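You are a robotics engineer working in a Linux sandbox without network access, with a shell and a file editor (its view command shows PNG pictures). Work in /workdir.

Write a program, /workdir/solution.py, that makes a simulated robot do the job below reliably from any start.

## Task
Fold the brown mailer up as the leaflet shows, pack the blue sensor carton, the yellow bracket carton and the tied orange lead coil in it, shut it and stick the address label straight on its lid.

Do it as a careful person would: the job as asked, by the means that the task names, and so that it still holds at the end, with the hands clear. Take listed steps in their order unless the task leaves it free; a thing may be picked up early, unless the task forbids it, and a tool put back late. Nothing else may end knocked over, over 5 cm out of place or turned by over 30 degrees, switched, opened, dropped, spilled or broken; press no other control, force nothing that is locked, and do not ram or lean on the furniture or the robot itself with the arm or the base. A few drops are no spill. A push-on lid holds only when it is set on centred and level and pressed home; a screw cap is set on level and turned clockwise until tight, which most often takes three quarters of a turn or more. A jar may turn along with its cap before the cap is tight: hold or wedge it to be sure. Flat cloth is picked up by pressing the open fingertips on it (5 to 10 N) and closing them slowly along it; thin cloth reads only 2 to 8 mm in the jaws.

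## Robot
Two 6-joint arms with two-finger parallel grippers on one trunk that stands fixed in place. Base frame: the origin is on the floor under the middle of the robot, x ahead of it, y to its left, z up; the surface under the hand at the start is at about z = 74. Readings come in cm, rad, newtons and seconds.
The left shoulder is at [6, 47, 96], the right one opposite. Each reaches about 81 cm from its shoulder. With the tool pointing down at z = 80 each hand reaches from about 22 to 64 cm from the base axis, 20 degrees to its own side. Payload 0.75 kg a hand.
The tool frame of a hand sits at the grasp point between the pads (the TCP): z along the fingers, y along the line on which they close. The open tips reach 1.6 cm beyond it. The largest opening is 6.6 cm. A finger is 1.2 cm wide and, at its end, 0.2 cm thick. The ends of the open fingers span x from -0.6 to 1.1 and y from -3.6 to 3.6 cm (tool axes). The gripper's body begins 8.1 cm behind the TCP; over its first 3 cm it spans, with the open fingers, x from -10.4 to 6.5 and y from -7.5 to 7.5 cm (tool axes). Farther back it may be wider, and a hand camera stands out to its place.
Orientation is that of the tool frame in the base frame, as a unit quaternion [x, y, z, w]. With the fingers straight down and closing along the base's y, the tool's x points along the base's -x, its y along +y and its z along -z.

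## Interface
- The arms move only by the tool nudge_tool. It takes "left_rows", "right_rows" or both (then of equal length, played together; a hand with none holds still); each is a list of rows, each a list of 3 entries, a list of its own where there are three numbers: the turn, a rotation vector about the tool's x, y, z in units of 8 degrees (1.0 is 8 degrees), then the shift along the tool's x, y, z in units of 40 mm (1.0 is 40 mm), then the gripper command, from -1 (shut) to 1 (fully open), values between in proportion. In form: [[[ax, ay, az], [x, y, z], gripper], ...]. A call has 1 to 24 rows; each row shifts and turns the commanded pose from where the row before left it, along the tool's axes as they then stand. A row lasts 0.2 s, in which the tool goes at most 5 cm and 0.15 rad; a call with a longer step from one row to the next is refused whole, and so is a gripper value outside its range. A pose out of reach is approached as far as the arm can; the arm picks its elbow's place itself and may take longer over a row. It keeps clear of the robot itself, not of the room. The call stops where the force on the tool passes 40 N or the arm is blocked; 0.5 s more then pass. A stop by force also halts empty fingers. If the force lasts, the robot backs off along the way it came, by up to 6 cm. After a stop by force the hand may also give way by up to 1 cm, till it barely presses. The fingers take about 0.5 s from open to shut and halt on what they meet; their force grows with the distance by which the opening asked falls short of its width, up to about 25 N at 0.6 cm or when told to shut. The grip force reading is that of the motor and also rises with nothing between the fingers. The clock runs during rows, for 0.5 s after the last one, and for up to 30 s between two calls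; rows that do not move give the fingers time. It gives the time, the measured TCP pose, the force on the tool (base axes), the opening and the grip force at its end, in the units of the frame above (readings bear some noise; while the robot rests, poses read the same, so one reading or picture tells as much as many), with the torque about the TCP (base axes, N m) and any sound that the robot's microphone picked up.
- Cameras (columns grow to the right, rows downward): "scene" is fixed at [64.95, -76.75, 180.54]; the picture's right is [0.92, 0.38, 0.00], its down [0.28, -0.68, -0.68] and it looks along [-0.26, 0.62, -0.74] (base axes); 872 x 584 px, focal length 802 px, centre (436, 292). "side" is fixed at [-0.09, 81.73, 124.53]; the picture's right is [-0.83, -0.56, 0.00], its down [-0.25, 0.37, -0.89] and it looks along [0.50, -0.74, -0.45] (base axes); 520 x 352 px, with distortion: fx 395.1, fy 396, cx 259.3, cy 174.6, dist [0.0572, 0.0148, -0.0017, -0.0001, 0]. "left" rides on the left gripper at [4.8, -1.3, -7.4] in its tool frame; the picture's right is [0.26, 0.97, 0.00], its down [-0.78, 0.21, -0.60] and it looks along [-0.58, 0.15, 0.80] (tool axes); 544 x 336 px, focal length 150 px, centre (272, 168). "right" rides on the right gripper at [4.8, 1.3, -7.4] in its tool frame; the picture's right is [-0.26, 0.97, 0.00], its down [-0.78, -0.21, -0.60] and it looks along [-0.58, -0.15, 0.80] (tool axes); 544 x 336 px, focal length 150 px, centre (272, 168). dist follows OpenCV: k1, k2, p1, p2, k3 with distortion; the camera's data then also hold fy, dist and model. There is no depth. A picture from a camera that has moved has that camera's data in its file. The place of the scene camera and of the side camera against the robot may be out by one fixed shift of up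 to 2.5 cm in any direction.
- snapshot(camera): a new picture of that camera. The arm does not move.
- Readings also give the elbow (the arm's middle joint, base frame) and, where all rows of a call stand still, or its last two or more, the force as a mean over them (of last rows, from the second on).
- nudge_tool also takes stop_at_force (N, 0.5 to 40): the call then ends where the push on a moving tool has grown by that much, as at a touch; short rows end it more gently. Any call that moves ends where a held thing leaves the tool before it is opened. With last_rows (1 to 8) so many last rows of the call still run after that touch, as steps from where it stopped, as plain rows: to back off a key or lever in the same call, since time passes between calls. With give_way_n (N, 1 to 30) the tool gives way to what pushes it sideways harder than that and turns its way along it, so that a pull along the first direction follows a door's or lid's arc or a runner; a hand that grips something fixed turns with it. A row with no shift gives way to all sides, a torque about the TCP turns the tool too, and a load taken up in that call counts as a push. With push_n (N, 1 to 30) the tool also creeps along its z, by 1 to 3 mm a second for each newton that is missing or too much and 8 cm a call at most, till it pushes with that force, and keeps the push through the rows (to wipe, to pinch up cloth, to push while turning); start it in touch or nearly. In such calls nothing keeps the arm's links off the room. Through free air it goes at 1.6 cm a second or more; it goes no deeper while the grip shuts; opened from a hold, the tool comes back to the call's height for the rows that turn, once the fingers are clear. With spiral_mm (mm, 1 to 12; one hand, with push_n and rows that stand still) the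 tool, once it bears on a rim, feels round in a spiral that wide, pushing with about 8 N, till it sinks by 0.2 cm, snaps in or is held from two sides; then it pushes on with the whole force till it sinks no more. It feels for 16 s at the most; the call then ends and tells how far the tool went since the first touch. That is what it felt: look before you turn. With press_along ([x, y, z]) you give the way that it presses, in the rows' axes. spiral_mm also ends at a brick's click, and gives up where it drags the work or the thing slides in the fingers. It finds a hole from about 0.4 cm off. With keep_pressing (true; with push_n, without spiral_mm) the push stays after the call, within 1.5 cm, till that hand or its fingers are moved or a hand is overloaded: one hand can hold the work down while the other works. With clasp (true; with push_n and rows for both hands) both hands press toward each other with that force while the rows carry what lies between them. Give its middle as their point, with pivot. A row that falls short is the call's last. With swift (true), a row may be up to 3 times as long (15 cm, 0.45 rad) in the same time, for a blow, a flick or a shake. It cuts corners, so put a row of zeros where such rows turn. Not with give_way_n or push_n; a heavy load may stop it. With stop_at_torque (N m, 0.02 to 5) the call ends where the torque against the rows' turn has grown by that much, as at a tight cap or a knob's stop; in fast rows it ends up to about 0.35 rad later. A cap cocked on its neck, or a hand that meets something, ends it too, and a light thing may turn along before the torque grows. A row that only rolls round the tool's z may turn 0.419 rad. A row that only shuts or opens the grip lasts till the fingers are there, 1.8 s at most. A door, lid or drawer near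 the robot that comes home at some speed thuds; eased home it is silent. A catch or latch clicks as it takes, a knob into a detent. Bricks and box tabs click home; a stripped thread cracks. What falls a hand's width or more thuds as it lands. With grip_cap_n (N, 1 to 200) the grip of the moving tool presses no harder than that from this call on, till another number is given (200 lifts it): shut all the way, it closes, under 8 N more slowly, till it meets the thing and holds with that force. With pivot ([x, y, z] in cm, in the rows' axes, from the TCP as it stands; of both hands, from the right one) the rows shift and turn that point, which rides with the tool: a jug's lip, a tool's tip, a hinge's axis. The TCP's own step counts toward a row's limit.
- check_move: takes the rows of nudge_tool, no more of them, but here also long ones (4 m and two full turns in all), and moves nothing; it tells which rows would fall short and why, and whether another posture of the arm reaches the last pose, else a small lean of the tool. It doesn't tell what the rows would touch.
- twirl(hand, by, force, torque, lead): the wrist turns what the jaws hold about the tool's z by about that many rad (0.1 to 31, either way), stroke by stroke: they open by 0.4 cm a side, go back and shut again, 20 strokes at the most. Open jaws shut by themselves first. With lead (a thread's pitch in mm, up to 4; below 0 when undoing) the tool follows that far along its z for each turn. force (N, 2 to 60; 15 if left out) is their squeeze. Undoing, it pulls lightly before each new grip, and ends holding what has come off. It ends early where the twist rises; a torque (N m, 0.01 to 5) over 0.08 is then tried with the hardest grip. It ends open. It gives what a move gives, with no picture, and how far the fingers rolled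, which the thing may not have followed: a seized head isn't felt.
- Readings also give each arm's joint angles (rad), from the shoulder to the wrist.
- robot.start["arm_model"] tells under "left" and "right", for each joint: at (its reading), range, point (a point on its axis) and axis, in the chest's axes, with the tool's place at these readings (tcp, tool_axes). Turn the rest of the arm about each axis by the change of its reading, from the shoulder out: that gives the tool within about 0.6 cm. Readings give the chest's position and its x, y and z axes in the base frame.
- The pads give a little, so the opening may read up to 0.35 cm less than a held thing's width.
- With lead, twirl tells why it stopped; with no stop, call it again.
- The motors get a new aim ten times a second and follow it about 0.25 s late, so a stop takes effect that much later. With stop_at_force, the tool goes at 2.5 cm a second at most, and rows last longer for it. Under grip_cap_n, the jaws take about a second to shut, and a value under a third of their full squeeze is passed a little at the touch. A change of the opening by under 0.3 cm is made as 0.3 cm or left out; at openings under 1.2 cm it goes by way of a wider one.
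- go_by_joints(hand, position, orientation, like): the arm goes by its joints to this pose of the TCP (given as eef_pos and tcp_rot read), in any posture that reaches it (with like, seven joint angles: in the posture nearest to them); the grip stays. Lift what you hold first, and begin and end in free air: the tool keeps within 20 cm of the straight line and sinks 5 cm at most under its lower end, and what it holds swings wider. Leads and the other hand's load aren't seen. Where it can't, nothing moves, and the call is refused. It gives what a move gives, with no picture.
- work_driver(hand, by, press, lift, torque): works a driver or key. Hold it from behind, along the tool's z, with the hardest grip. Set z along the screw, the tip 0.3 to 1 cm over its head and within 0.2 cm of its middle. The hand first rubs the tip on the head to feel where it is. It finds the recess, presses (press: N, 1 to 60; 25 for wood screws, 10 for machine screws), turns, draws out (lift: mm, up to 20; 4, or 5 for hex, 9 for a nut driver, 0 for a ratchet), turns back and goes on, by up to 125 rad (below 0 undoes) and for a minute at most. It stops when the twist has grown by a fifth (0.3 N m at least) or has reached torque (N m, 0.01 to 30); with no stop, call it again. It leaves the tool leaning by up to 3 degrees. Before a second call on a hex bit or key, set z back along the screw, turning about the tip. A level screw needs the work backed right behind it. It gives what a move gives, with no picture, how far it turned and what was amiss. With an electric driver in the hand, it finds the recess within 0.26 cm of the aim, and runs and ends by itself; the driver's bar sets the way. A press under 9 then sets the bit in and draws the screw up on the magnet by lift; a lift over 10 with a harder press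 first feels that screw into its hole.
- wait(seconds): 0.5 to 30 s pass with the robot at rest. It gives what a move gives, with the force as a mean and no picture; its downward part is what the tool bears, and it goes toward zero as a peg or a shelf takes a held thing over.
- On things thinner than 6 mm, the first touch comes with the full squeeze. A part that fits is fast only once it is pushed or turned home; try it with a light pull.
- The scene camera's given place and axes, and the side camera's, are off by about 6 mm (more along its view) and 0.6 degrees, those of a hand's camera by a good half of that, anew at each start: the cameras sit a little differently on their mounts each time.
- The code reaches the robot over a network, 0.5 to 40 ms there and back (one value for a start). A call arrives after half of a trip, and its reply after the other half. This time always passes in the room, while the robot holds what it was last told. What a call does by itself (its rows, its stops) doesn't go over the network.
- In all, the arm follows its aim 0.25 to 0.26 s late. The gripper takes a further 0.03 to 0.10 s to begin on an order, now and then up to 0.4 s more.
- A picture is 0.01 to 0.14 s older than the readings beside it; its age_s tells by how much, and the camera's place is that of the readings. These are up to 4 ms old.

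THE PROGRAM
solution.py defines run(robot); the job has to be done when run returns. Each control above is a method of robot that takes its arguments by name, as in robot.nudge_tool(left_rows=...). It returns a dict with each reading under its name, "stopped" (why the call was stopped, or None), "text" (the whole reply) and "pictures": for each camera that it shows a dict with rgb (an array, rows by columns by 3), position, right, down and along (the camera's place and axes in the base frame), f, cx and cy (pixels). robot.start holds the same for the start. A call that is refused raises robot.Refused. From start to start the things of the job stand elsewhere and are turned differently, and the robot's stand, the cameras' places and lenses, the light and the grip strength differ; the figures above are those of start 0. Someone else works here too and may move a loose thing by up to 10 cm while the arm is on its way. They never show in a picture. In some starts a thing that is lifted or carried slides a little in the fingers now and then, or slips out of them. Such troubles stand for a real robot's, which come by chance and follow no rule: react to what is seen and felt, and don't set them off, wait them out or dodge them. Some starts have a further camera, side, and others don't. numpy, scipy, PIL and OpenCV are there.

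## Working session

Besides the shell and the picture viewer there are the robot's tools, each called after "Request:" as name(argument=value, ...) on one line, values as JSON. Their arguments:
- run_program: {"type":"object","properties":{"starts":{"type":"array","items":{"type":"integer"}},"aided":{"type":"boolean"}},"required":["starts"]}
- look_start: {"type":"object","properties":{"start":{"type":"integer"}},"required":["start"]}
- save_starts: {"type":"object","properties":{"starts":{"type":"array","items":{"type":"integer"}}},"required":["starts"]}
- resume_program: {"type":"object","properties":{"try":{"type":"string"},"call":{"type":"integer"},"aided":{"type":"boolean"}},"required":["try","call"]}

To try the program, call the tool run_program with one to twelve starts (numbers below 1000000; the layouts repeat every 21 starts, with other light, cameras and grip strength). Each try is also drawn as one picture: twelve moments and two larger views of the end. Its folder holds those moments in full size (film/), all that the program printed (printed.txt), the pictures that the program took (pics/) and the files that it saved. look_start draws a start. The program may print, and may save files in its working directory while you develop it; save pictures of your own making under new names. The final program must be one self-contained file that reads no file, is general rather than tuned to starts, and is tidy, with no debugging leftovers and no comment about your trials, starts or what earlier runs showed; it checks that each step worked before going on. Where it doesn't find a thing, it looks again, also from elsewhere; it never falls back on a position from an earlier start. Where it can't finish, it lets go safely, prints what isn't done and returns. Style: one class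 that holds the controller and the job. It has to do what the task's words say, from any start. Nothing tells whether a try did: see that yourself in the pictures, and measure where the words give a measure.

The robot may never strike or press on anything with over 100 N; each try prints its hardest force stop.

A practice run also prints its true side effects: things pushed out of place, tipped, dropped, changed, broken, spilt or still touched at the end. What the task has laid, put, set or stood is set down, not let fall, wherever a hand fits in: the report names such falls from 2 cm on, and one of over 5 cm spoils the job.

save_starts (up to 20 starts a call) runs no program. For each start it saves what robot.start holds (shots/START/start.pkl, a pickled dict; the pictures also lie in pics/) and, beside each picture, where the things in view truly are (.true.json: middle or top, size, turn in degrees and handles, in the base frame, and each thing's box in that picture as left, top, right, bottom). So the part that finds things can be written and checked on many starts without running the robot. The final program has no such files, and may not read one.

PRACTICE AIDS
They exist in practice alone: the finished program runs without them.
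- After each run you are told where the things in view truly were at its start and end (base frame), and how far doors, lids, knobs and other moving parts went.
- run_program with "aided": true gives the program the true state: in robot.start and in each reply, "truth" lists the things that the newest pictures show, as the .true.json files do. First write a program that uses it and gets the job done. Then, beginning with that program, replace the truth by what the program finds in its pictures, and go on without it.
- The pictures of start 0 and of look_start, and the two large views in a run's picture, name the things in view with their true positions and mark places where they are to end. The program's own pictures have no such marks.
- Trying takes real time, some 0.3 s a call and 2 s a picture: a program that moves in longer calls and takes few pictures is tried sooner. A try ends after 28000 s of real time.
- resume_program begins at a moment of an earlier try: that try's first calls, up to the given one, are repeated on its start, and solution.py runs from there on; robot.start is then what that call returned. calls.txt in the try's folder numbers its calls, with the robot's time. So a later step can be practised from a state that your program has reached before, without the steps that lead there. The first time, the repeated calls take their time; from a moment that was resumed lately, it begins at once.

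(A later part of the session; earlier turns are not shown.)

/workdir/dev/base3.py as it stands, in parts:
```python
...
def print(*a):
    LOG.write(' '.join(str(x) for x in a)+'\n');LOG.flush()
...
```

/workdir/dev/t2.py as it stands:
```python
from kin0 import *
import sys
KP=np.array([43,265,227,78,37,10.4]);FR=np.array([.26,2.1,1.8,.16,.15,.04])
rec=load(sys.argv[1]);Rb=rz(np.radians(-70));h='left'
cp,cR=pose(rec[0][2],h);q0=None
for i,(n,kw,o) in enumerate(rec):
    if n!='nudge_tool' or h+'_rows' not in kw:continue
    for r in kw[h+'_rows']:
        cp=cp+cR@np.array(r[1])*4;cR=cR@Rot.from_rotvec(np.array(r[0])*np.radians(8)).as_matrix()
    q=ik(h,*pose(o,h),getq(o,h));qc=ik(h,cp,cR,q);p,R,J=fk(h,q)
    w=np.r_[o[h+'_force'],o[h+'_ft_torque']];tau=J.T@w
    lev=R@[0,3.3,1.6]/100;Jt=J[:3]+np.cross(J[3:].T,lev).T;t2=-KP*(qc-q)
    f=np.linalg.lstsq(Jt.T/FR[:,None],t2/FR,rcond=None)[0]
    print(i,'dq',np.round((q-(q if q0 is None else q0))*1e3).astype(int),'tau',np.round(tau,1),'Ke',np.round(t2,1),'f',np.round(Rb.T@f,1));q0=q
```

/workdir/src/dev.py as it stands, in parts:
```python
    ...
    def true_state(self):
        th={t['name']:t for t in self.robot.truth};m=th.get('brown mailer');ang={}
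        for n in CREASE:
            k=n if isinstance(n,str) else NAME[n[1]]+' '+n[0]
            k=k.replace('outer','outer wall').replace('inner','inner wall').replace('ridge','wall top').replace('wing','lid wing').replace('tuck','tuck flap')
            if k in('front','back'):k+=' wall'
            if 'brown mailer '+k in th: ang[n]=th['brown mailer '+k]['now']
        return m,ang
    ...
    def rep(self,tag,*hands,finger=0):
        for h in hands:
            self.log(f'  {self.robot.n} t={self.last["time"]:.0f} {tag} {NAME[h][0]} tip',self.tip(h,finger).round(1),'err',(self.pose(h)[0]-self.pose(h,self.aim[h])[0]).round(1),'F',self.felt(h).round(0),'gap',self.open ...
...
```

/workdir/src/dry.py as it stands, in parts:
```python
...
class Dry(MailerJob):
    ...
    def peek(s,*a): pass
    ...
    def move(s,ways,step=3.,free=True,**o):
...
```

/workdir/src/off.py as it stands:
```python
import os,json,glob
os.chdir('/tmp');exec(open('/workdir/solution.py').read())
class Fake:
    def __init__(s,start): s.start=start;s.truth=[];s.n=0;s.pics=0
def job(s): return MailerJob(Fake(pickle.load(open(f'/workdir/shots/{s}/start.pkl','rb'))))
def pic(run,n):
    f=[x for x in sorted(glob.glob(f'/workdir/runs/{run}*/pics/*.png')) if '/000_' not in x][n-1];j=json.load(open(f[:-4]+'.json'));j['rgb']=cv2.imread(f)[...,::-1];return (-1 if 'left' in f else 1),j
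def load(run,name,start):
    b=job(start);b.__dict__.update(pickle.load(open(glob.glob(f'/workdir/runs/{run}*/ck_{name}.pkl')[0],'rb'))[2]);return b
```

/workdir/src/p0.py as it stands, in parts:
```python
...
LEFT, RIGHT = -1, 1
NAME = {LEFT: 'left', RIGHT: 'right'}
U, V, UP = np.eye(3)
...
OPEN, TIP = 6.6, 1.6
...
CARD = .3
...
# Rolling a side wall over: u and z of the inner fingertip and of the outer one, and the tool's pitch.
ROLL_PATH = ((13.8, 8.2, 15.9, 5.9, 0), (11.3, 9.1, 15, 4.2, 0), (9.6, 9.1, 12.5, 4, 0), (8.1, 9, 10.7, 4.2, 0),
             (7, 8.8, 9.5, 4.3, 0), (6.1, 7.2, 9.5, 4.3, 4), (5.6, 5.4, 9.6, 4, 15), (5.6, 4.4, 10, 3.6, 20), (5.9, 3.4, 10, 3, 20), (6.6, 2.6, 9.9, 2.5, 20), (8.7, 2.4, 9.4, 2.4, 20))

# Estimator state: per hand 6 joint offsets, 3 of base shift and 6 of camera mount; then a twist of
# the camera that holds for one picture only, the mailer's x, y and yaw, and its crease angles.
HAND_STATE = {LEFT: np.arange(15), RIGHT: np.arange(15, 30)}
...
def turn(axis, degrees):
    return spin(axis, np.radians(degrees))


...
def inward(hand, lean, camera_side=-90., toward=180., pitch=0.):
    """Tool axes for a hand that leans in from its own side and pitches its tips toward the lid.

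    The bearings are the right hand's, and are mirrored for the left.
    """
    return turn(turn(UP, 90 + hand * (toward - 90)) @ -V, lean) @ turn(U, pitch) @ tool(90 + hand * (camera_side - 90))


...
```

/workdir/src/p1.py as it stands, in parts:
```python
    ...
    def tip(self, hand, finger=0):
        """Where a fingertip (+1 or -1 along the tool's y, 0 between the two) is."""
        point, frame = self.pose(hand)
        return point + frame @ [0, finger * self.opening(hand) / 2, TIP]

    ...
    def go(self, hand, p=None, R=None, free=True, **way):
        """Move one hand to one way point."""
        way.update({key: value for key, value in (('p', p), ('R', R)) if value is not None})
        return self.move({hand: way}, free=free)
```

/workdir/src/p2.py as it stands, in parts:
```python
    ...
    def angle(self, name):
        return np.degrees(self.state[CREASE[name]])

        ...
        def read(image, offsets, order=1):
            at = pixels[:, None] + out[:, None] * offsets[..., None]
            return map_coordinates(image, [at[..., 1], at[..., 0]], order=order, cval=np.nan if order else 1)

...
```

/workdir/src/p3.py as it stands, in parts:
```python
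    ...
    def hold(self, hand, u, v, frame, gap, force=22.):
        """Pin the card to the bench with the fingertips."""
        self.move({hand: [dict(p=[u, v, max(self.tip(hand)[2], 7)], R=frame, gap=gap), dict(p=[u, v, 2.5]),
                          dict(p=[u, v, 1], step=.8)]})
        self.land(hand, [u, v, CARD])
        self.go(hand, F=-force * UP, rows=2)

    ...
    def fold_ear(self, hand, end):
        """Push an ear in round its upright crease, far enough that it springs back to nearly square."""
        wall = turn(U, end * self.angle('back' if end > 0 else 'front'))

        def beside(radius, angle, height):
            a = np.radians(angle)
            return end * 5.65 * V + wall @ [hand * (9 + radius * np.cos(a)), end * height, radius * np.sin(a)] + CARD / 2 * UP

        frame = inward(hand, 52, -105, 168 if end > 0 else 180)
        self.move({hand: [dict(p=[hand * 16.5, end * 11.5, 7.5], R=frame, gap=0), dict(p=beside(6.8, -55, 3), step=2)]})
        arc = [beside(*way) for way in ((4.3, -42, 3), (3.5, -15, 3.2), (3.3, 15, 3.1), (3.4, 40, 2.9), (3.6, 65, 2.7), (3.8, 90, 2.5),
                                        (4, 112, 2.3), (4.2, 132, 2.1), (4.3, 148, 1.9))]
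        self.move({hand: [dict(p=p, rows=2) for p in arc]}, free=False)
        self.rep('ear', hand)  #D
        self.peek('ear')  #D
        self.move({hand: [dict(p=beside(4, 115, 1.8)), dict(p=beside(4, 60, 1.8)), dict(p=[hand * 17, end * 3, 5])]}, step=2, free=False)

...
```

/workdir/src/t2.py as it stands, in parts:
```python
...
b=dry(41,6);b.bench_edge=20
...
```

```bash
cd /workdir/src; cat x2.py dev.py mk.py; cat ../L; cat ../sheet.py; ls /workdir /workdir/tries 2>/dev/null | head -80
```

```text
def overview(b,*hands):
    b.move({h:b.gaze([h*9,-4,2],15,inward(h,40)) for h in hands});return b.look(*hands)
def floor_hold(b):
    R=inward(RIGHT,0,90,pitch=10*(b.state[PLACE[0]]>37));b.go(RIGHT,[9,-2,12],R,gap=OPEN);b.hold(RIGHT,5.6,-1.5,R,OPEN)
def flap_hold(b,hand):
    b.go(hand,[hand*19,-2,12],inward(hand,12,180),gap=OPEN);b.hold(hand,hand*18.5,0,inward(hand,12,180),OPEN,22)
def need(b,n,a):
    assert b.angle(n)>a,n
def walls(b):
    for end,n in((1,'back'),(-1,'front')):
        if end<0 or isinstance(b,globals().get('Dry',int)):
            floor_hold(b);b.expect(shift=.2,yaw=1);b.inspect(LEFT,[-10,5*end,0])
            e=b.pinch_ear(end);assert e;b.ck(n+'pinch')
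        else: e=78
        b.crank_wall(end,e,41)
        b.expect({n:85,(n+' ear',LEFT):-25,(n+' ear',RIGHT):-12},10,shift=.7,yaw=3);b.expect({'lid':0},3);b.rise(RIGHT,height=13);overview(b,LEFT,RIGHT);b.ck(n);b.peek();need(b,n,78)
def ears(b):
    for h in (LEFT,RIGHT):
        flap_hold(b,-h)
        for end,n in((1,'back ear'),(-1,'front ear')):
            b.fold_ear(h,end);b.expect({(n,h):73},shift=.3,yaw=1);b.expect({'back':b.angle('back'),'front':b.angle('front')},6)
        b.rise(-h)
    overview(b,LEFT,RIGHT);b.ck('ears');b.peek();need(b,'back',65)
def sides(b,h):
    R=inward(-h,12,90,pitch=8);b.go(-h,[-h*6,-2,12],R,gap=0);b.hold(-h,-h*3.3,-1,R,0)
    b.expect(shift=.2,yaw=1);b.inspect(h,[h*14,-2,0]);b.ck('held')
def side2(b,h):
    assert b.roll_wall(h)
    b.ck('pinched')
def experiment(b):
    ears(b);sides(b,LEFT);side2(b,LEFT)

    # dev harness
    def log(self,*a):
        with open('log.txt','a') as f: f.write(' '.join(str(x) for x in a)+'\n')
    def heard(self):
        s=[v for k,v in self.last.items() if 'sound' in k or 'hear' in k]
        if s: self.log('   SOUND',self.robot.n,s)
    def short(self,n): return n if isinstance(n,str) else n[0].replace('front ','f').replace('back ','b')+'LR'[n[1]>0]
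    def true_state(self):
        th={t['name']:t for t in self.robot.truth};m=th.get('brown mailer');ang={}
        for n in CREASE:
            k=n if isinstance(n,str) else NAME[n[1]]+' '+n[0]
            k=k.replace('outer','outer wall').replace('inner','inner wall').replace('ridge','wall top').replace('wing','lid wing').replace('tuck','tuck flap')
            if k in('front','back'):k+=' wall'
            if 'brown mailer '+k in th: ang[n]=th['brown mailer '+k]['now']
        return m,ang
    def tell(self,tag=''):
        m,ang=self.true_state()
        if m: self.log(f' #{self.robot.n} pic{self.robot.pics} {tag} TRUE',m['centre'][:2],m['yaw'],'tilt %s'%m['tilt'] if m['tilt'] else '',' '.join(f'{self.short(n)}={a:.0f}' for n,a in ang.items() if abs(a)>1.5))
    def peek(self,tag='',cam='scene'):
        self.robot.snapshot(camera=cam);self.tell(tag)
    def seen(self,view,state,miss,fits):
        m,ang=self.true_state();im=cv2.resize(np.ascontiguousarray(view['rgb'][...,::-1]),None,fx=2,fy=2,interpolation=cv2.INTER_CUBIC)
        for P,c in zip(self.dbg,((0,0,255),(0,255,0))):
            for p in P: cv2.circle(im,tuple(int(x) for x in np.clip(p*2+1,-99,2000)),1,c,-1)
        os.makedirs('fit',exist_ok=True);cv2.imwrite('fit/%03d.jpg'%self.robot.pics,im)
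        e=state[PLACE]*[1,1,180/np.pi]
        self.log(f' look pic{self.robot.pics} {NAME[view["hand"]][0]}','ok' if fits else 'BAD',len(miss),'%.2f'%(np.median(np.abs(miss)) if len(miss) else 9),e.round(1),('err %s'%(e-[*m['centre'][:2],m['yaw']]).round(1)) if m else '',
            ' '.join(f'{self.short(n)}={np.degrees(state[i]):.0f}'+(f'({ang[n]:.0f})' if n in ang else '') for n,i in CREASE.items() if abs(state[i])>.06 or abs(ang.get(n,0))>3))
    def rep(self,tag,*hands,finger=0):
        for h in hands:
            self.log(f'  {self.robot.n} t={self.last["time"]:.0f} {tag} {NAME[h][0]} tip',self.tip(h,finger).round(1),'err',(self.pose(h)[0]-self.pose(h,self.aim[h])[0]).round(1),'F',self.felt(h).round(0),'gap',self.opening(h),self.last[NAME[h]+'_finger_force'])
    def cheat(self):
        m,ang=self.true_state();self.state[PLACE]=[*m['centre'][:2],np.radians(m['yaw'])]
    def ck(self,name):
        d={k:v for k,v in self.__dict__.items() if k not in('robot','last','dbg')}
        pickle.dump((self.robot.n,self.robot.pics,d),open(f'ck_{name}.pkl','wb'));self.log('== ck',name,self.robot.n,'t=%.0f'%self.last['time'])

import os,pickle,base64,zlib,traceback
np.set_printoptions(precision=2,suppress=True,linewidth=200)
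class Rec:
    def __init__(s,r):
        s._r=r;s.start=r.start;s.Refused=r.Refused;s._f=open('rec.pkl','wb');s.n=0;s.pics=0;s.truth=r.start.get('truth',[])
    def __getattr__(s,n):
        def f(**kw):
            out=getattr(s._r,n)(**kw);s.n+=1
            if out.get('pictures'): s.pics+=1;s.truth=out.get('truth',[])
            pickle.dump((s.n,n,kw,{k:v for k,v in out.items() if k!='pictures'}),s._f);s._f.flush();return out
        return f
def run(robot):
    r=Rec(robot)
    if RESUME:
        b=MailerJob.__new__(MailerJob);r.n,r.pics,d=pickle.loads(zlib.decompress(base64.b64decode(RESUME)));b.__dict__.update(d);b.robot=r
        b.last=robot.start if 'left_eef_pos' in robot.start else r.wait(seconds=.5)
    else: b=MailerJob(r)
    try: experiment(b)
    except Exception: b.log('EXC',*[l.strip() for l in traceback.format_exc().split('\n') if 'File' in l or 'Error' in l or 'Refused' in l][1:])
    b.log('end t=%.0f calls %d'%(b.last['time'],r.n))
# mk.py exp.py [run_prefix ckname]
import sys,glob,base64,zlib,pickle
src=''.join(open(f).read() for f in sorted(glob.glob('/workdir/src/p[0-9].py')))+open('/workdir/src/dev.py').read()
res=''
if len(sys.argv)>2:
    f=glob.glob(f'/workdir/runs/{sys.argv[2]}*/ck_{sys.argv[3]}.pkl')[0];raw=open(f,'rb').read();res=base64.b64encode(zlib.compress(raw)).decode();print(f,'call',pickle.loads(raw)[0])
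open('/workdir/solution.py','w').write(src+f'RESUME={res!r}\n'+open(sys.argv[1]).read())
compile(open('/workdir/solution.py').read(),'s','exec')
#!/bin/bash
d=$(ls -d /workdir/runs/* | tail -1); echo $d; cat $d/log.txt
import sys,glob,cv2,numpy as np
# sheet.py run cam cols scale [crop x0,y0,x1,y1 | -] [from to]
run,cam,cols,sc=sys.argv[1],sys.argv[2],int(sys.argv[3]),float(sys.argv[4])
d=sorted(glob.glob(f'/workdir/runs/*'))[-1] if run=='last' else glob.glob(f'/workdir/runs/{run}*')[0]
fs=[f for f in sorted(glob.glob(d+'/pics/*.png')) if any(f.endswith('_'+c+'.png') for c in cam.split(','))]
num=lambda f:int(f.split('/')[-1].split('_')[0])
fs.sort(key=num)
if len(sys.argv)>6:
    if ',' in sys.argv[6]: fs=[f for f in fs if num(f) in map(int,sys.argv[6].split(','))]
    else: fs=[f for f in fs if int(sys.argv[6])<=num(f)<=(int(sys.argv[7]) if len(sys.argv)>7 else 1e9)]
else: fs=[f for f in fs if num(f)>0]
ims=[]
for f in fs:
    im=cv2.imread(f)
    if len(sys.argv)>5 and sys.argv[5]!='-':
        x0,y0,x1,y1=map(int,sys.argv[5].split(','));im=im[y0:y1,x0:x1]
    im=cv2.resize(im,None,fx=sc,fy=sc,interpolation=cv2.INTER_AREA if sc<1 else cv2.INTER_CUBIC)
    if ims and im.shape!=ims[0].shape: im=cv2.resize(im,ims[0].shape[1::-1],interpolation=cv2.INTER_AREA)
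    im=(255*(im/255.)**0.8).astype('u1')
    cv2.putText(im,f.split('/')[-1][:-4],(3,13),0,.45,(0,255,255),1);ims.append(im)
while len(ims)%cols: ims.append(ims[0]*0)
cv2.imwrite('/workdir/v/s.png',np.vstack([np.hstack(ims[i:i+cols]) for i in range(0,len(ims),cols)]))
print(d,len(fs))
/workdir:
L
dev
fits.py
geo.py
pics
runs
sheet.py
shots
solution.py
src
start0
summ.py
t.py
v
```

View /workdir/start0/pics/000_scene.png

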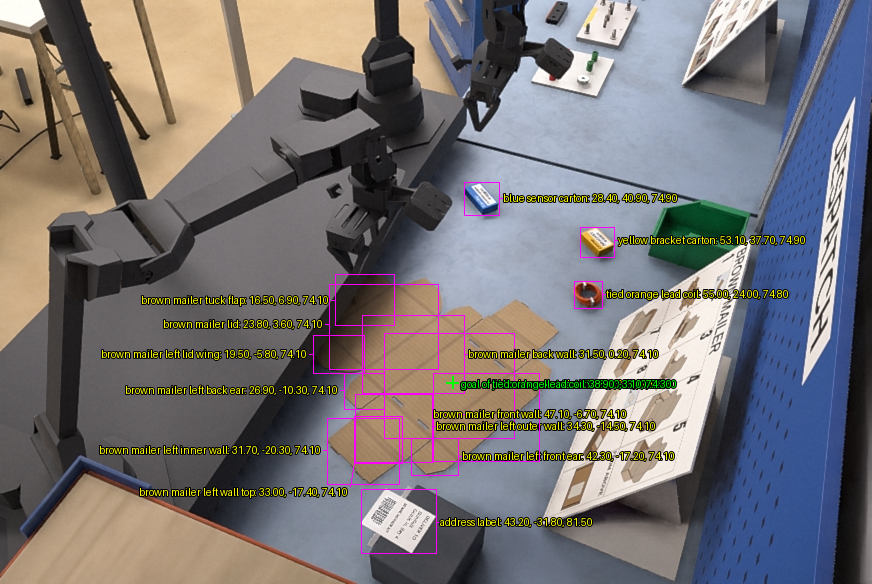

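```bash
cd /workdir; ls runs; ls runs/035*; cat shots/20/pics/000_scene.true.json | python3 -c "
import json,sys
d=json.load(sys.stdin)
for t in (d if isinstance(d,list) else d.get('things',d)): print(json.dumps(t)[:330])
"; cat runs/035*/log.txt | cut -c1-220 | tail -60
```

```text
003_start2
004_start17
005_start17
006_start17
007_start17
007_start7
008_start17
009_start17
010_start17
011_start17
012_start17
013_start17
014_start17
015_start17
016_start17
017_start17
018_start20
019_start20
020_start20
021_start20
022_start20
023_start20
024_start20
025_start20
026_start20
027_start20
028_start20
029_start20
030_start20
031_start20
032_start20
033_start20
034_start20
035_start20
036_start20
calls.txt
ck_back.pkl
ck_ears.pkl
ck_front.pkl
ck_frontpinch.pkl
ck_held.pkl
ck_pinched.pkl
film
film.png
fit
log.txt
pics
printed.txt
rec.pkl
solution.py
{"name": "brown mailer", "centre": [31.3, 0.2, 74.1], "size": [18.6, 11.3, 0.3], "yaw": -87.0, "tilt": 0, "foot_top_z": [74.0, 74.3], "box": [409, 289, 500, 359]}
{"name": "blue sensor carton", "centre": [35.0, 38.4, 74.9], "size": [7.4, 3.6, 1.8], "yaw": -115.0, "tilt": 0, "foot_top_z": [74.0, 75.8], "box": [294, 398, 336, 429]}
{"name": "brown mailer inside", "top": [31.7, 0.3, 74.3], "size": [14.2, 8.6], "yaw": -87.0}
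{"name": "yellow bracket carton", "centre": [44.7, 23.5, 74.9], "size": [5.6, 3.6, 1.8], "yaw": 130.0, "tilt": 0, "foot_top_z": [74.0, 75.8], "box": [326, 336, 347, 361]}
{"name": "tied orange lead coil", "centre": [64.7, 34.0, 74.8], "size": [5.2, 5.2, 1.7], "yaw": -112.0, "tilt": 0, "foot_top_z": [74.0, 75.7], "box": [227, 322, 251, 339]}
{"name": "address label", "centre": [27.2, -33.1, 81.5], "size": [6.0, 8.0, 0.0], "yaw": -118.0, "tilt": 0, "foot_top_z": [81.5, 81.6], "box": [542, 221, 580, 247]}
{"name": "brown mailer back wall", "centre": [39.8, 0.7, 74.1], "moves": "turns", "axis": [0.06, -1.0, 0.0], "pivot": [36.9, 0.6, 74.1], "now": -0.0, "shut_open": [90.0, 0.0], "box": [389, 280, 459, 334]}
{"name": "brown mailer right back ear", "centre": [40.3, -10.8, 74.1], "handles": [[40.1, -12.7, 74.1]], "moves": "turns", "axis": [-1.0, -0.06, 0.0], "pivot": [40.4, -8.3, 74.1], "now": 0.0, "shut_open": [90.0, 0.0], "box": [441, 271, 471, 289]}
{"name": "brown mailer right outer wall", "centre": [32.0, -12.0, 74.1], "moves": "turns", "axis": [-1.0, -0.06, 0.0], "pivot": [31.8, -9.1, 74.1], "now": -0.0, "shut_open": [90.0, 0.0], "box": [461, 276, 515, 311]}
{"name": "brown mailer right wall top", "centre": [32.2, -15.2, 74.1], "moves": "turns", "axis": [-1.0, -0.06, 0.0], "pivot": [32.1, -14.9, 74.1], "now": 0.0, "shut_open": [90.0, 0.0], "box": [476, 275, 515, 296]}
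{"name": "brown mailer front wall", "centre": [22.8, -0.2, 74.1], "moves": "turns", "axis": [-0.06, 1.0, 0.0], "pivot": [25.6, -0.1, 74.1], "now": 0.0, "shut_open": [90.0, 0.0], "box": [451, 311, 511, 362]}
{"name": "brown mailer right front ear", "centre": [23.5, -11.7, 74.1], "handles": [[24.0, -13.6, 74.1]], "moves": "turns", "axis": [-1.0, -0.06, 0.0], "pivot": [23.2, -9.2, 74.1], "now": -0.0, "shut_open": [90.0, 0.0], "box": [501, 300, 525, 317]}
{"name": "brown mailer lid", "centre": [48.2, 1.2, 74.1], "moves": "turns", "axis": [0.06, -1.0, 0.0], "pivot": [42.7, 0.9, 74.1], "now": -0.0, "shut_open": [90.0, 0.0], "box": [379, 262, 437, 320]}
{"name": "brown mailer right inner wall", "centre": [32.3, -18.4, 74.1], "handles": [[32.4, -20.5, 74.1]], "moves": "turns", "axis": [-1.0, -0.06, 0.0], "pivot": [32.2, -15.5, 74.1], "now": 0.0, "shut_open": [90.0, 0.0], "box": [478, 263, 528, 295]}
{"name": "brown mailer right lid wing", "centre": [48.9, -9.1, 74.1], "handles": [[50.2, -11.0, 74.1]], "moves": "turns", "axis": [-1.0, -0.06, 0.0], "pivot": [48.5, -7.0, 74.1], "now": 0.0, "shut_open": [90.0, 0.0], "box": [404, 256, 439, 281]}
{"name": "brown mailer left back ear", "centre": [39.0, 12.2, 74.1], "handles": [[38.5, 14.1, 74.1]], "moves": "turns", "axis": [1.0, 0.06, 0.0], "pivot": [39.4, 9.7, 74.1], "now": 0.0, "shut_open": [90.0, 0.0], "box": [380, 323, 408, 347]}
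 #87 pic19 pinched TRUE [40.2, 6.5] -92.0  back=83 fearL=86 bearR=-5
== ck frontpinch 87 t=154
  91 t=160 land r tip [18.3 -0.9 -0.1] err [-0.2  0.1  0.4] F [ 4. -6.  8.] gap 0.0 26.0
  97 t=172 cranked l tip [-11.5  -3.3   2.5] err [-0.3  0.2 -0.1] F [-3. -3.  3.] gap 0.47 33.3
 #98 pic20 cranked TRUE [42.1, 6.8] -94.0 tilt 1 fearL=-43 bearL=-29 fearR=-26 bearR=-5 outerR=-5 ridgeR=2 innerR=2
 #100 pic21 dwelt TRUE [42.1, 6.7] -94.0 tilt 3 fearL=-47 bearL=-29 outerL=3 fearR=-37 bearR=-5 outerR=-11 ridgeR=4 innerR=5
 look pic22 l ok 237 0.25 [ 41.5   6.8 -93.2] err [-0.1 -0.1 -0.2] front=89 back=85 bearL=-32 fearR=-18(-19) bearR=-5(-5)
 look pic23 r ok 291 0.50 [ 41.5   6.8 -93. ] err [-0.1 -0.1 -0. ] front=89 back=84 bearL=-32 fearR=-19(-19) bearR=-5(-5)
== ck front 106 t=210
 #107 pic24  TRUE [41.6, 6.9] -93.0 tilt 1 fearL=-3 fearR=-19 bearR=-5
  111 t=218 land r tip [18.4 -0.  -0.1] err [-0.1 -0.   0.4] F [ 3. -3.  8.] gap 6.6 0.0
  114 t=225 ear l tip [-5.4  3.4  2. ] err [ 0.  -0.2 -0.3] F [-2. -3.  2.] gap 0.0 23.2
 #115 pic25 ear TRUE [41.5, 6.8] -92.0 tilt 1 back=82 fearL=-3 bearL=-38 bearR=-5 outerR=-2
  118 t=233 ear l tip [-5.5 -3.1  1.8] err [-0.1  0.3 -0.2] F [-0.  2.  1.] gap 0.0 22.9
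 #119 pic26 ear TRUE [41.5, 6.8] -92.0 tilt 1 front=82 fearL=150 bearL=-38 fearR=-19 bearR=-5 outerR=-2
  124 t=243 land l tip [-18.4   0.1   0.1] err [0.1 0.1 0.2] F [-1. -5.  6.] gap 6.58 0.1
  127 t=251 ear r tip [7.2 5.8 2.1] err [ 1.8  2.2 -0.1] F [12. -2.  5.] gap 0.0 25.6
 #128 pic27 ear TRUE [40.7, 6.9] -95.0 tilt 4 back=101 fearL=75 bearL=-38 outerL=4 bearR=30 outerR=-7 wingR=-2
  131 t=259 ear r tip [ 5.2 -3.5  2. ] err [-0.2 -0.1 -0.1] F [ 3. -2.  2.] gap 0.0 25.7
 #132 pic28 ear TRUE [38.9, 6.9] -100.0 tilt 1 front=82 back=84 fearL=75 fearR=-19 bearR=14 outerR=-2
 look pic29 l ok 177 0.25 [ 39.1   6.7 -99.8] err [ 0.2 -0.1  0.2] front=81 back=85 fearL=91(75) bearL=73 fearR=60 bearR=58(14)
 look pic30 r ok 174 0.50 [  39.     6.8 -100. ] err [ 0.1 -0.  -0. ] front=81 back=85 fearL=83(75) bearL=61 fearR=60 bearR=58(14)
== ck ears 137 t=266
 #138 pic31  TRUE [38.9, 6.8] -100.0 tilt 1 fearL=75 bearR=14 outerR=-3
  143 t=278 land r tip [ 3.  -1.  -0.1] err [-0.3  0.   0.4] F [ 1. -1.  5.] gap 0.0 25.4
 look pic32 l ok 128 0.25 [  39.     6.7 -100.1] err [ 0.1 -0.1 -0.1] front=81(82) back=85(83) fearL=84(75) bearL=62 fearR=60(-19) bearR=58(14)
== ck held 146 t=280
  148 t=283 land l tip [-23.8  -0.2  -0.1] err [-0.1  0.1  0.3] F [-1. -2. 10.] gap 3.51 0.0
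  149 t=284 glide l tip [-23.2  -0.4   0.1] err [ 0.  -0.1 -0.1] F [-0.  2. -3.] gap 3.51 0.0
  150 t=285 glide l tip [-22.7   0.    0.2] err [-0.   0.2  0.1] F [-1. -2.  2.] gap 3.51 0.0
  151 t=286 glide l tip [-22.2  -0.3  -0.1] err [-0.1  0.3  0. ] F [-2.  2.  5.] gap 3.51 0.1
  152 t=287 glide l tip [-21.4  -0.2  -0.2] err [-0.8  0.4  0. ] F [-6. -6.  5.] gap 3.56 0.7
   lever 0 r 5.4 [-21.4   -0.21  -0.16] [-6. -6.  5.]
   lever 29 r 5.1 [-20.37  -0.21   2.32] [-10.   1.  -1.]
   lever 52 r 5.3 [-19.21  -0.23   4.01] [-10.  -2.   4.]
   lever 69 r 5.4 [-17.94  -0.21   4.91] [-8. -4.  7.]
   shift 0.15069779983221743
 #157 pic33 poked TRUE [38.8, 6.7] -100.0  front=82 back=83 innerL=24 fearR=-19 bearR=14
  159 t=298 roll l tip [-14.4  -0.1   8. ] err [-0.5  0.1 -0.2] F [-2.  2.  2.] gap 3.07 0.1
 #160 pic34 roll TRUE [38.9, 6.5] -100.0  front=82 back=83 fearL=75 outerL=32 ridgeL=10 innerL=46 fearR=-19 bearR=14
  161 t=300 roll l tip [-11.8   0.1   9.1] err [-0.5  0.4  0. ] F [-2. -3.  3.] gap 6.14 0.0
 #162 pic35 roll TRUE [38.9, 6.5] -100.0  front=80 back=83 fearL=78 outerL=48 ridgeL=11 innerL=48 fearR=-19 bearR=14
  163 t=301 roll l tip [-9.8 -0.1  9.1] err [-0.2  0.2  0. ] F [-2. -4.  2.] gap 5.82 0.3
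 #164 pic36 roll TRUE [38.9, 6.5] -100.0  front=80 back=83 fearL=82 bearL=-38 outerL=60 ridgeL=11 innerL=50 fearR=-19
  165 t=302 roll l tip [-8.3 -0.1  9. ] err [-0.2  0.2  0. ] F [-1. -5.  3.] gap 5.43 0.2
 #166 pic37 roll TRUE [38.9, 6.5] -100.0  front=80 back=83 fearL=84 bearL=-38 outerL=68 ridgeL=12 innerL=53 fearR=-19
  167 t=304 roll l tip [-7.2  0.1  8.9] err [-0.2  0.3  0.1] F [-2. -2. -1.] gap 5.17 0.6
 #168 pic38 roll TRUE [38.9, 6.5] -100.0  front=80 back=82 fearL=86 bearL=-38 outerL=77 ridgeL=10 innerL=49 fearR=-19
  169 t=306 roll l tip [-6.2  0.2  7.6] err [-0.1  0.5  0.4] F [0. 1. 0.] gap 4.42 0.7
 #170 pic39 roll TRUE [38.9, 6.5] -100.0  front=80 back=81 fearL=87 bearL=-41 outerL=81 ridgeL=14 innerL=67 fearR=-19
  171 t=307 roll l tip [-6.1  0.1  5.5] err [-0.2  0.4  0.3] F [2. 4. 1.] gap 3.85 0.9
 #172 pic40 roll TRUE [38.9, 6.5] -100.0  front=80 back=81 fearL=88 bearL=-41 outerL=81 ridgeL=12 innerL=106 fearR=-19
  174 t=310 roll l tip [-5.8  0.6  5.3] err [0.8 0.8 1.7] F [-3. -5. 18.] gap 3.15 24.8
 #175 pic41 roll TRUE [39.2, 6.4] -101.0  front=81 back=81 fearL=94 bearL=-43 outerL=86 innerL=120
  176 t=311 roll l tip [-7.1  0.6  4.2] err [1.1 0.9 1.6] F [ 1. -3. 15.] gap 1.46 21.5
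 #177 pic42 roll TRUE [39.3, 6.4] -101.0 tilt 1 front=84 back=78 fearL=90 bearL=-46 outerL=90 ridgeL=25 innerL=134
== ck pinched 177 t=311
 #179 pic43 open TRUE [39.2, 8.5] -100.0 tilt 1 front=84 back=79 fearL=89 bearL=-49 outerL=89 ridgeL=19 innerL=127 fearR=-19
 #181 pic44 end TRUE [34.9, 10.3] -100.0 tilt 20 front=84 fearL=89 bearL=-43 outerL=88 ridgeL=17 innerL=123 fearR=-19 bearR=13 outerR=-5
end t=314 calls 181
```

```bash
cd /workdir/src; cat > x5.py <<'EOF'
def flap_hold(b,hand):
    b.go(hand,[hand*19,-2,12],inward(hand,12,180),gap=OPEN);b.hold(hand,hand*18.5,0,inward(hand,12,180),OPEN,22)
def stepear(b,hand,end):
    wall = turn(U, end * b.angle('back' if end > 0 else 'front'))
    def beside(radius, angle, height):
        a = np.radians(angle)
        return end * 5.65 * V + wall @ [hand * (9 + radius * np.cos(a)), end * height, radius * np.sin(a)] + CARD / 2 * UP
    frame = inward(hand, 52, -105, 168 if end > 0 else 180)
    b.move({hand: [dict(p=[hand * 16.5, end * 11.5, 7.5], R=frame, gap=0), dict(p=beside(6.8, -55, 3), step=2)]});b.peek('ready')
    for way in ((4.3, -42, 3), (3.5, -15, 3.2), (3.4,0,3.2),(3.3, 15, 3.1), (3.4, 40, 2.9), (3.6, 65, 2.7), (3.8, 90, 2.5)):
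        b.move({hand:dict(p=beside(*way),rows=2)},free=False);b.rep('arc %d'%way[1],hand);b.peek()
        if np.linalg.norm(b.tip(hand)-beside(*way))>1.3: break
    b.peek('',NAME[hand])
def experiment(b):
    flap_hold(b,RIGHT);stepear(b,LEFT,1)
EOF
python3 mk.py x5.py 035 front; cat dry.py | head -60; cat t2.py
```

```text
/workdir/runs/035_start20/ck_front.pkl call 106
exec(open('/workdir/src/off.py').read())
import sys
from scipy.spatial import cKDTree
def box(x,y,s): 
    g=[np.linspace(a,b,int((b-a)/.8)+2) for a,b in(x,y,s)];P=np.array(np.meshgrid(*g)).reshape(3,-1).T;P[:,2]=1.6-P[:,2];return P
def hull(h,g):
    H=dict(rail=box((-2.2,3),(-7.5,7.5),(8.8,11.3)),cam=box((3,6.3),(h*1.3-2,h*1.3+2),(8.5,12.5)),d405=np.vstack([box((-11.5,-6.5),(-2.3,2.3),(11.2,15.5)),box((-6.5,-2),(-1.5,1.5),(11.2,14))]),wrist=box((-3,3),(-3,3),(11.3,24)))
    H['finger']=np.vstack([box((-.3-.33*t,.85+.26*t),(g/2+.087*t,g/2+.2+.49*t),(s,s+.01))*[1,k,1] for k in(-1,1) for s in np.arange(0,8.8,.7) for t in[min(s,6.7)]])
    return H
class Dry(MailerJob):
    skip=()
    def log(s,*a):
        if a[0]=='unreachable': print(a[0],a[1],a[2].get('p'),a[3],np.degrees(a[4]).round())
    def peek(s,*a): pass
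    def ck(s,n): pass
    def look(s,*h): return len(h)
    def joints(s,h): return s.aim[h] if h in s.aim else MailerJob.joints(s,h)
    def opening(s,h): return max(s.gap.get(h,6.6),.18)
    def land(s,h,p,finger=0): s.go(h,p,finger=finger)
    def cloud(s,h,q,g):
        p,R=s.pose(h,q);return {k:s.world(p+v@R.T) for k,v in hull(h,g).items()}
    def move(s,ways,step=3.,free=True,**o):
        T={h:s.trace(h,w if isinstance(w,list) else [w],step) for h,w in ways.items()};N=max(map(len,T.values()));worst={}
        pts={}
        for n,(F,sh) in s.panels(s.state).items():
            O=np.array(PANELS[n][3],'f4');G=np.mgrid[O[:,0].min():O[:,0].max()+.01:.4,O[:,1].min():O[:,1].max()+.01:.4].reshape(2,-1).T
            G=G[[cv2.pointPolygonTest(O,(float(a),float(b)),False)>=0 for a,b in G]] if n not in CACHE else CACHE[n];CACHE[n]=G;pts[n]=cKDTree(G@F[:,:2].T+sh)
        def w(k,d): worst[k]=min(worst.get(k,9),d)
        for i in range(N):
            C={h:s.cloud(h,*(T[h][((i+1)*len(T[h])-1)//N][:2] if h in T else (s.aim[h],s.gap[h]))) for h in NAME}
            for h in T:
                q=T[h][((i+1)*len(T[h])-1)//N][0];mg=np.minimum(q-JOINT_LOW,JOINT_HIGH-q);w((NAME[h][0],'limit%d'%(mg.argmin()+1)),mg.min()*5);other=cKDTree(np.vstack(list(C[-h].values())))
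                for k,P in C[h].items():
                    w((NAME[h][0],k,'hand'),other.query(P,distance_upper_bound=3)[0].min()-.5)
                    w((NAME[h][0],k,'plate'),np.maximum(P[:,0]-17.3,P[:,2]-83.3).min())
                    w((NAME[h][0],k,'block'),np.maximum(P[:,1]+25,P[:,2]-81.8).min())
                    if k!='finger': w((NAME[h][0],k,'table'),P[:,2].min()-74.3)
                    for n,t in pts.items():
                        if k!='finger' or (free and n not in('floor',) and t.data[:,2].max()>75): w((NAME[h][0],k,s.short(n)),t.query(P,distance_upper_bound=3)[0].min()-.4)
        for h,t in T.items(): s.aim[h],s.gap[h],s.force[h]=t[-1]
        bad={' '.join(k):round(float(d),1) for k,d in worst.items() if d<.6}
        f=sys._getframe(1);names=[]
        while f and len(names)<3 and f.f_code.co_name!='<module>': names.append(f'{f.f_code.co_name}:{f.f_lineno}');f=f.f_back
        if bad and not names[0].startswith(('go','land','rise')): print('<'.join(names),bad)
        return True
CACHE={}
def dry(x,y,**ang):
    b=Dry(Fake(pickle.load(open('/workdir/shots/20/start.pkl','rb'))));b.state[PLACE]=[x,y,-np.pi/2]
    for h in NAME: b.aim[h]=b.solve(h,np.array([h*20,0,16.]),inward(h,35))
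    return b
exec(open('/workdir/src/dry.py').read())
import sys
b=dry(41,6);b.bench_edge=20
if len(sys.argv)>1:
    d=pickle.loads(zlib.decompress(base64.b64decode(RESUME)))[2];b.__dict__.update(d)
try: experiment(b)
except RuntimeError as e: print(traceback.format_exc()[-500:])
```

Request:
resume_program(try="035_start20", call=106, aided=true)

```text
start 20: the program ran to its end; ended at 227 s after 22 calls; force stops 0; side effects: pk box left back ear is still touched; pk box right inner is still touched; picture: runs/037_start20/film.png
truly, at the start (base frame, cm): brown mailer middle [31.3, 0.2, 74.1], turned -87.0 degrees; blue sensor carton middle [35.0, 38.4, 74.9], turned -115.0 degrees; brown mailer inside top [31.7, 0.3, 74.3], turned -87.0 degrees; yellow bracket carton middle [44.7, 23.5, 74.9], turned 130.0 degrees; tied orange lead coil middle [64.7, 34.0, 74.8], turned -112.0 degrees; address label middle [27.2, -33.1, 81.5], turned -118.0 degrees; brown mailer back wall middle [39.8, 0.7, 74.1], turned to -0.0 degrees (shut 90.0, open 0.0); brown mailer right back ear middle [40.3, -10.8, 74.1], turned to 0.0 degrees (shut 90.0, open 0.0); brown mailer right outer wall middle [32.0, -12.0, 74.1], turned to -0.0 degrees (shut 90.0, open 0.0); brown mailer right wall top middle [32.2, -15.2, 74.1], turned to 0.0 degrees (shut 90.0, open 0.0); brown mailer front wall middle [22.8, -0.2, 74.1], turned to 0.0 degrees (shut 90.0, open 0.0); brown mailer right front ear middle [23.5, -11.7, 74.1], turned to -0.0 degrees (shut 90.0, open 0.0); brown mailer lid middle [48.2, 1.2, 74.1], turned to -0.0 degrees (shut 90.0, open 0.0); brown mailer right inner wall middle [32.3, -18.4, 74.1], turned to 0.0 degrees (shut 90.0, open 0.0);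 brown mailer right lid wing middle [48.9, -9.1, 74.1], turned to 0.0 degrees (shut 90.0, open 0.0); brown mailer left back ear middle [39.0, 12.2, 74.1], turned to 0.0 degrees (shut 90.0, open 0.0)
truly, at the end (base frame, cm): brown mailer middle [41.6, 6.8, 74.3], turned -93.0 degrees; blue sensor carton middle [35.0, 38.4, 74.9], turned -115.0 degrees; brown mailer inside top [42.0, 6.8, 74.4], turned -93.0 degrees; yellow bracket carton middle [51.6, 23.0, 74.9], turned 124.0 degrees; tied orange lead coil middle [64.7, 34.0, 74.8], turned -112.0 degrees; address label middle [27.2, -33.1, 81.5], turned -118.0 degrees; brown mailer right inner wall middle [40.8, -11.8, 74.1], turned to 0.9 degrees (shut 90.0, open 0.0); brown mailer left back ear middle [45.4, 15.8, 77.1], turned to 88.7 degrees (shut 90.0, open 0.0); brown mailer right wall top middle [40.9, -8.6, 74.1], turned to 1.0 degrees (shut 90.0, open 0.0); brown mailer left outer wall middle [42.2, 19.1, 74.2], turned to 0.2 degrees (shut 90.0, open 0.0); brown mailer left wall top middle [42.3, 22.3, 74.2], turned to 0.5 degrees (shut 90.0, open 0.0); brown mailer right outer wall middle [41.0, -5.4, 74.2], turned to -2.3 degrees (shut 90.0, open 0.0); brown mailer left front ear middle [36.4, 18.6, 76.9], turned to -2.6 degrees (shut 90.0, open 0.0); brown mailer left lid wing middle [48.6, 17.0, 85.5], turned to 0.0 degrees (shut 90.0, open 0.0); brown mailer left inner wall middle [42.5, 25.5, 74.2], turned to 0.4 degrees (shut 90.0, open 0.0); brown mailer right back ear middle [47.2, -4.9, 77.1], turned to -5.2 degrees (shut 90.0, open 0.0)
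truly, parts that move: brown mailer back wall turns from 90 (shut) to 0 (open) degrees: -0 at the start, -0 to -0 on the way, -0 at the end; brown mailer right back ear turns from 90 (shut) to 0 (open) degrees: 0 at the start, -5.2 to 0 on the way, -5.2 at the end; brown mailer right outer wall turns from 90 (shut) to 0 (open) degrees: -0 at the start, -3.4 to -0 on the way, -2.3 at the end; brown mailer right wall top turns from 90 (shut) to 0 (open) degrees: 0 at the start, 0 to 1.4 on the way, 1 at the end; brown mailer front wall turns from 90 (shut) to 0 (open) degrees: 0 at the start, 0 to 0 on the way, 0 at the end; brown mailer right front ear turns from 90 (shut) to 0 (open) degrees: -0 at the start, -18.7 to -0 on the way, -18.7 at the end; brown mailer lid turns from 90 (shut) to 0 (open) degrees: -0 at the start, -0 to -0 on the way, -0 at the end; brown mailer right inner wall turns from 90 (shut) to 0 (open) degrees: 0 at the start, 0 to 1.2 on the way, 0.9 at the end
```

```bash
cd /workdir; ./L | cut -c1-200; python3 sheet.py last scene 3 1.4 300,170,580,400
```

```text
/workdir/runs/037_start20
  110 t=218 land r tip [18.3 -0.1 -0.1] err [-0.2 -0.1  0.4] F [ 2. -3.  8.] gap 6.58 0.1
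 #113 pic24 ready TRUE [41.7, 6.9] -93.0 tilt 1 bearL=-33 fearR=-19 bearR=-5 outerR=-3
  114 t=222 arc -42 l tip [-12.5   9.4   3. ] err [-0.3  0.6  0.1] F [-2.  5. -3.] gap 0.0 23.5
 #115 pic25  TRUE [41.6, 6.9] -93.0 tilt 1 bearL=-27 fearR=-19 bearR=-5 outerR=-3
  116 t=223 arc -15 l tip [-12.5   7.3   3.3] err [-0.1  0.4  0.1] F [-0.  5. -3.] gap 0.0 23.7
 #117 pic26  TRUE [41.6, 6.9] -93.0 tilt 1 bearL=-3 fearR=-19 bearR=-5 outerR=-2
  118 t=224 arc 0 l tip [-12.2   6.2   3.3] err [ 0.2  0.2 -0. ] F [ 1.  5. -4.] gap 0.0 23.7
 #119 pic27  TRUE [41.6, 6.9] -93.0 tilt 1 bearL=12 fearR=-19 bearR=-5 outerR=-2
  120 t=225 arc 15 l tip [-12.    5.3   3.3] err [0.2 0.2 0. ] F [-0.  5. -3.] gap 0.0 22.9
 #121 pic28  TRUE [41.6, 6.9] -93.0 tilt 1 bearL=22 fearR=-19 bearR=-5 outerR=-2
  122 t=226 arc 40 l tip [-11.6   4.    3.3] err [-0.   0.3  0. ] F [-0.  4. -3.] gap 0.0 23.4
 #123 pic29  TRUE [41.6, 6.9] -93.0 tilt 1 fearL=-3 bearL=43 bearR=-5 outerR=-2
  124 t=226 arc 65 l tip [-10.6   3.    3.2] err [-0.1  0.3  0. ] F [-0.  4. -3.] gap 0.0 22.8
 #125 pic30  TRUE [41.6, 6.9] -93.0  fearL=-3 bearL=65 bearR=-5 outerR=-2
  126 t=227 arc 90 l tip [-9.1  2.2  2.9] err [-0.1  0.  -0.1] F [-0.  1.  1.] gap 0.0 23.6
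 #127 pic31  TRUE [41.6, 6.8] -93.0  fearL=-3 bearL=89 bearR=-5 outerR=-2
 #128 pic32  TRUE [41.6, 6.8] -93.0  fearL=-3 bearL=89 bearR=-5 outerR=-2
end t=227 calls 128
/workdir/runs/037_start20 8
```

View /workdir/v/s.png

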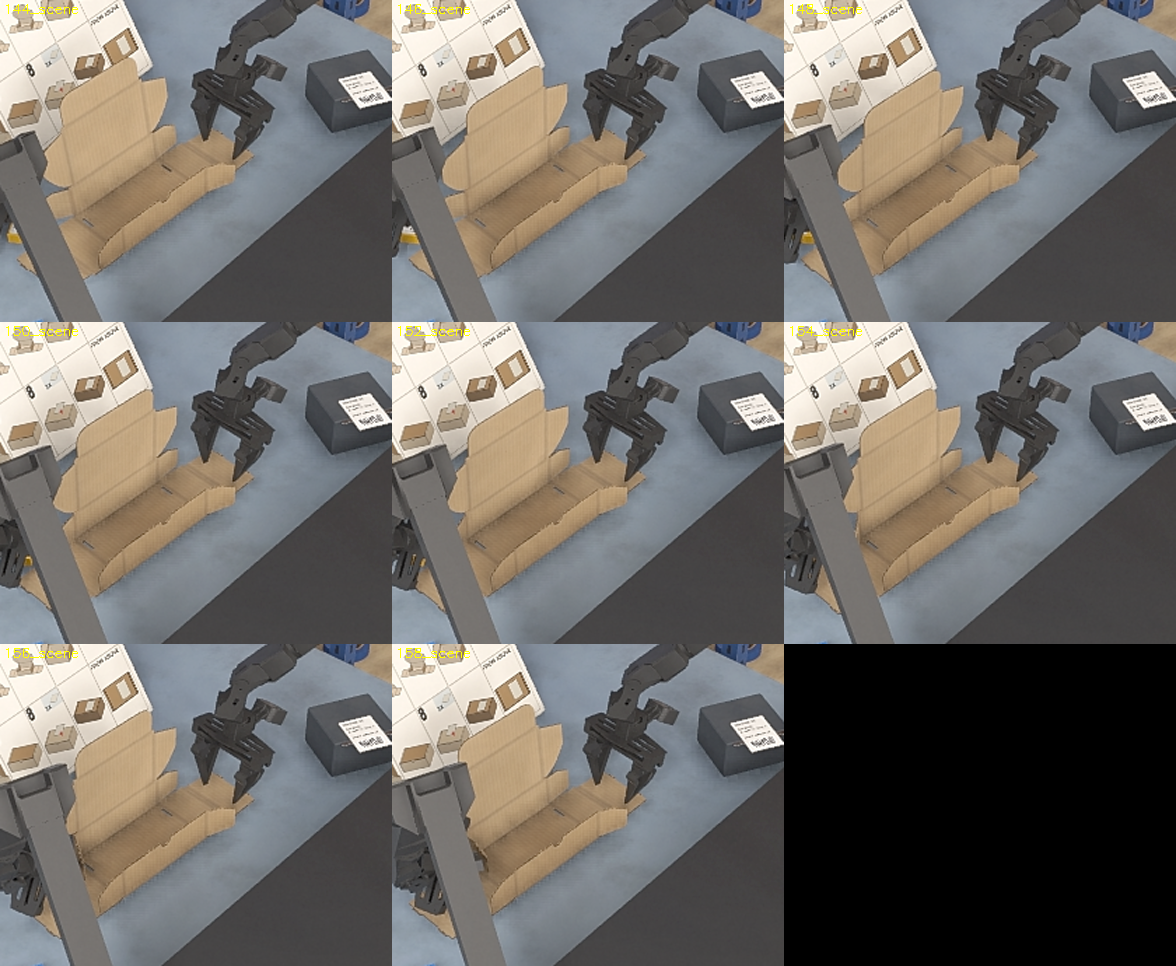

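```bash
cd /workdir/src; python3 - <<'EOF'
s=open('p3.py').read()
a=s.index("        self.move({hand: [dict(p=[hand * 16.5, end * 11.5, 7.5]");b=s.index("        self.rep('ear', hand)")
s=s[:a]+'''        self.move({hand: [dict(p=[hand * 16.5, end * 11.5, 7.5], R=frame, gap=0), dict(p=beside(6.8, -55, 2.4), step=2)]})
        arc = [beside(*way) for way in ((4.3, -45, 1.9), (3.7, -15, 1.8), (3.7, 15, 2.2), (3.8, 40, 2.7), (3.9, 65, 3.1), (4, 90, 3),
                                        (4.1, 112, 2.6), (4.2, 132, 2.2), (4.3, 146, 1.9))]
        self.move({hand: [dict(p=p, rows=4 if i < 5 else 2) for i, p in enumerate(arc)]}, free=False)
        self.last = self.robot.wait(seconds=4)
'''+s[b:]
open('p3.py','w').write(s)
s=open('p0.py').read()
a=s.index("ROLL_PATH = ");b=s.index("# Estimator state")
s=s[:a]+'''ROLL_PATH = ((13.8, 8.2, 15.9, 5.9, 0), (11.3, 9.1, 15, 4.2, 0), (9.6, 9.1, 12.5, 4, 0), (8.1, 9, 10.7, 4.2, 0),
             (7.2, 8.8, 9.6, 4.3, 0), (6.8, 7.2, 9.7, 4.3, 4), (6.6, 5.8, 9.9, 4.2, 12), (6.3, 4.7, 10, 3.8, 18), (6.3, 3.7, 10, 3.3, 20),
             (6.9, 2.8, 10, 2.7, 20), (7.7, 2.4, 9.9, 2.4, 20), (8.5, 2.3, 9.6, 2.3, 20))

'''+s[b:]
open('p0.py','w').write(s)
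s=open('x2.py').read()
s=s.replace("b.fold_ear(h,end);","b.fold_ear(h,end);b.peek('after');assert b.true_state()[1].get((n,h),70)>60;")
open('x2.py','w').write(s)
EOF
python3 mk.py x2.py 035 front; python3 t2.py r
```

```text
/workdir/runs/035_start20/ck_front.pkl call 106Traceback (most recent call last):
  File "/workdir/src/t2.py", line 6, in <module>
    try: experiment(b)
         ~~~~~~~~~~^^^
  File "<string>", line 806, in experiment
  File "<string>", line 796, in ears
  File "<string>", line 693, in fold_ear
AttributeError: 'Fake' object has no attribute 'wait'
```

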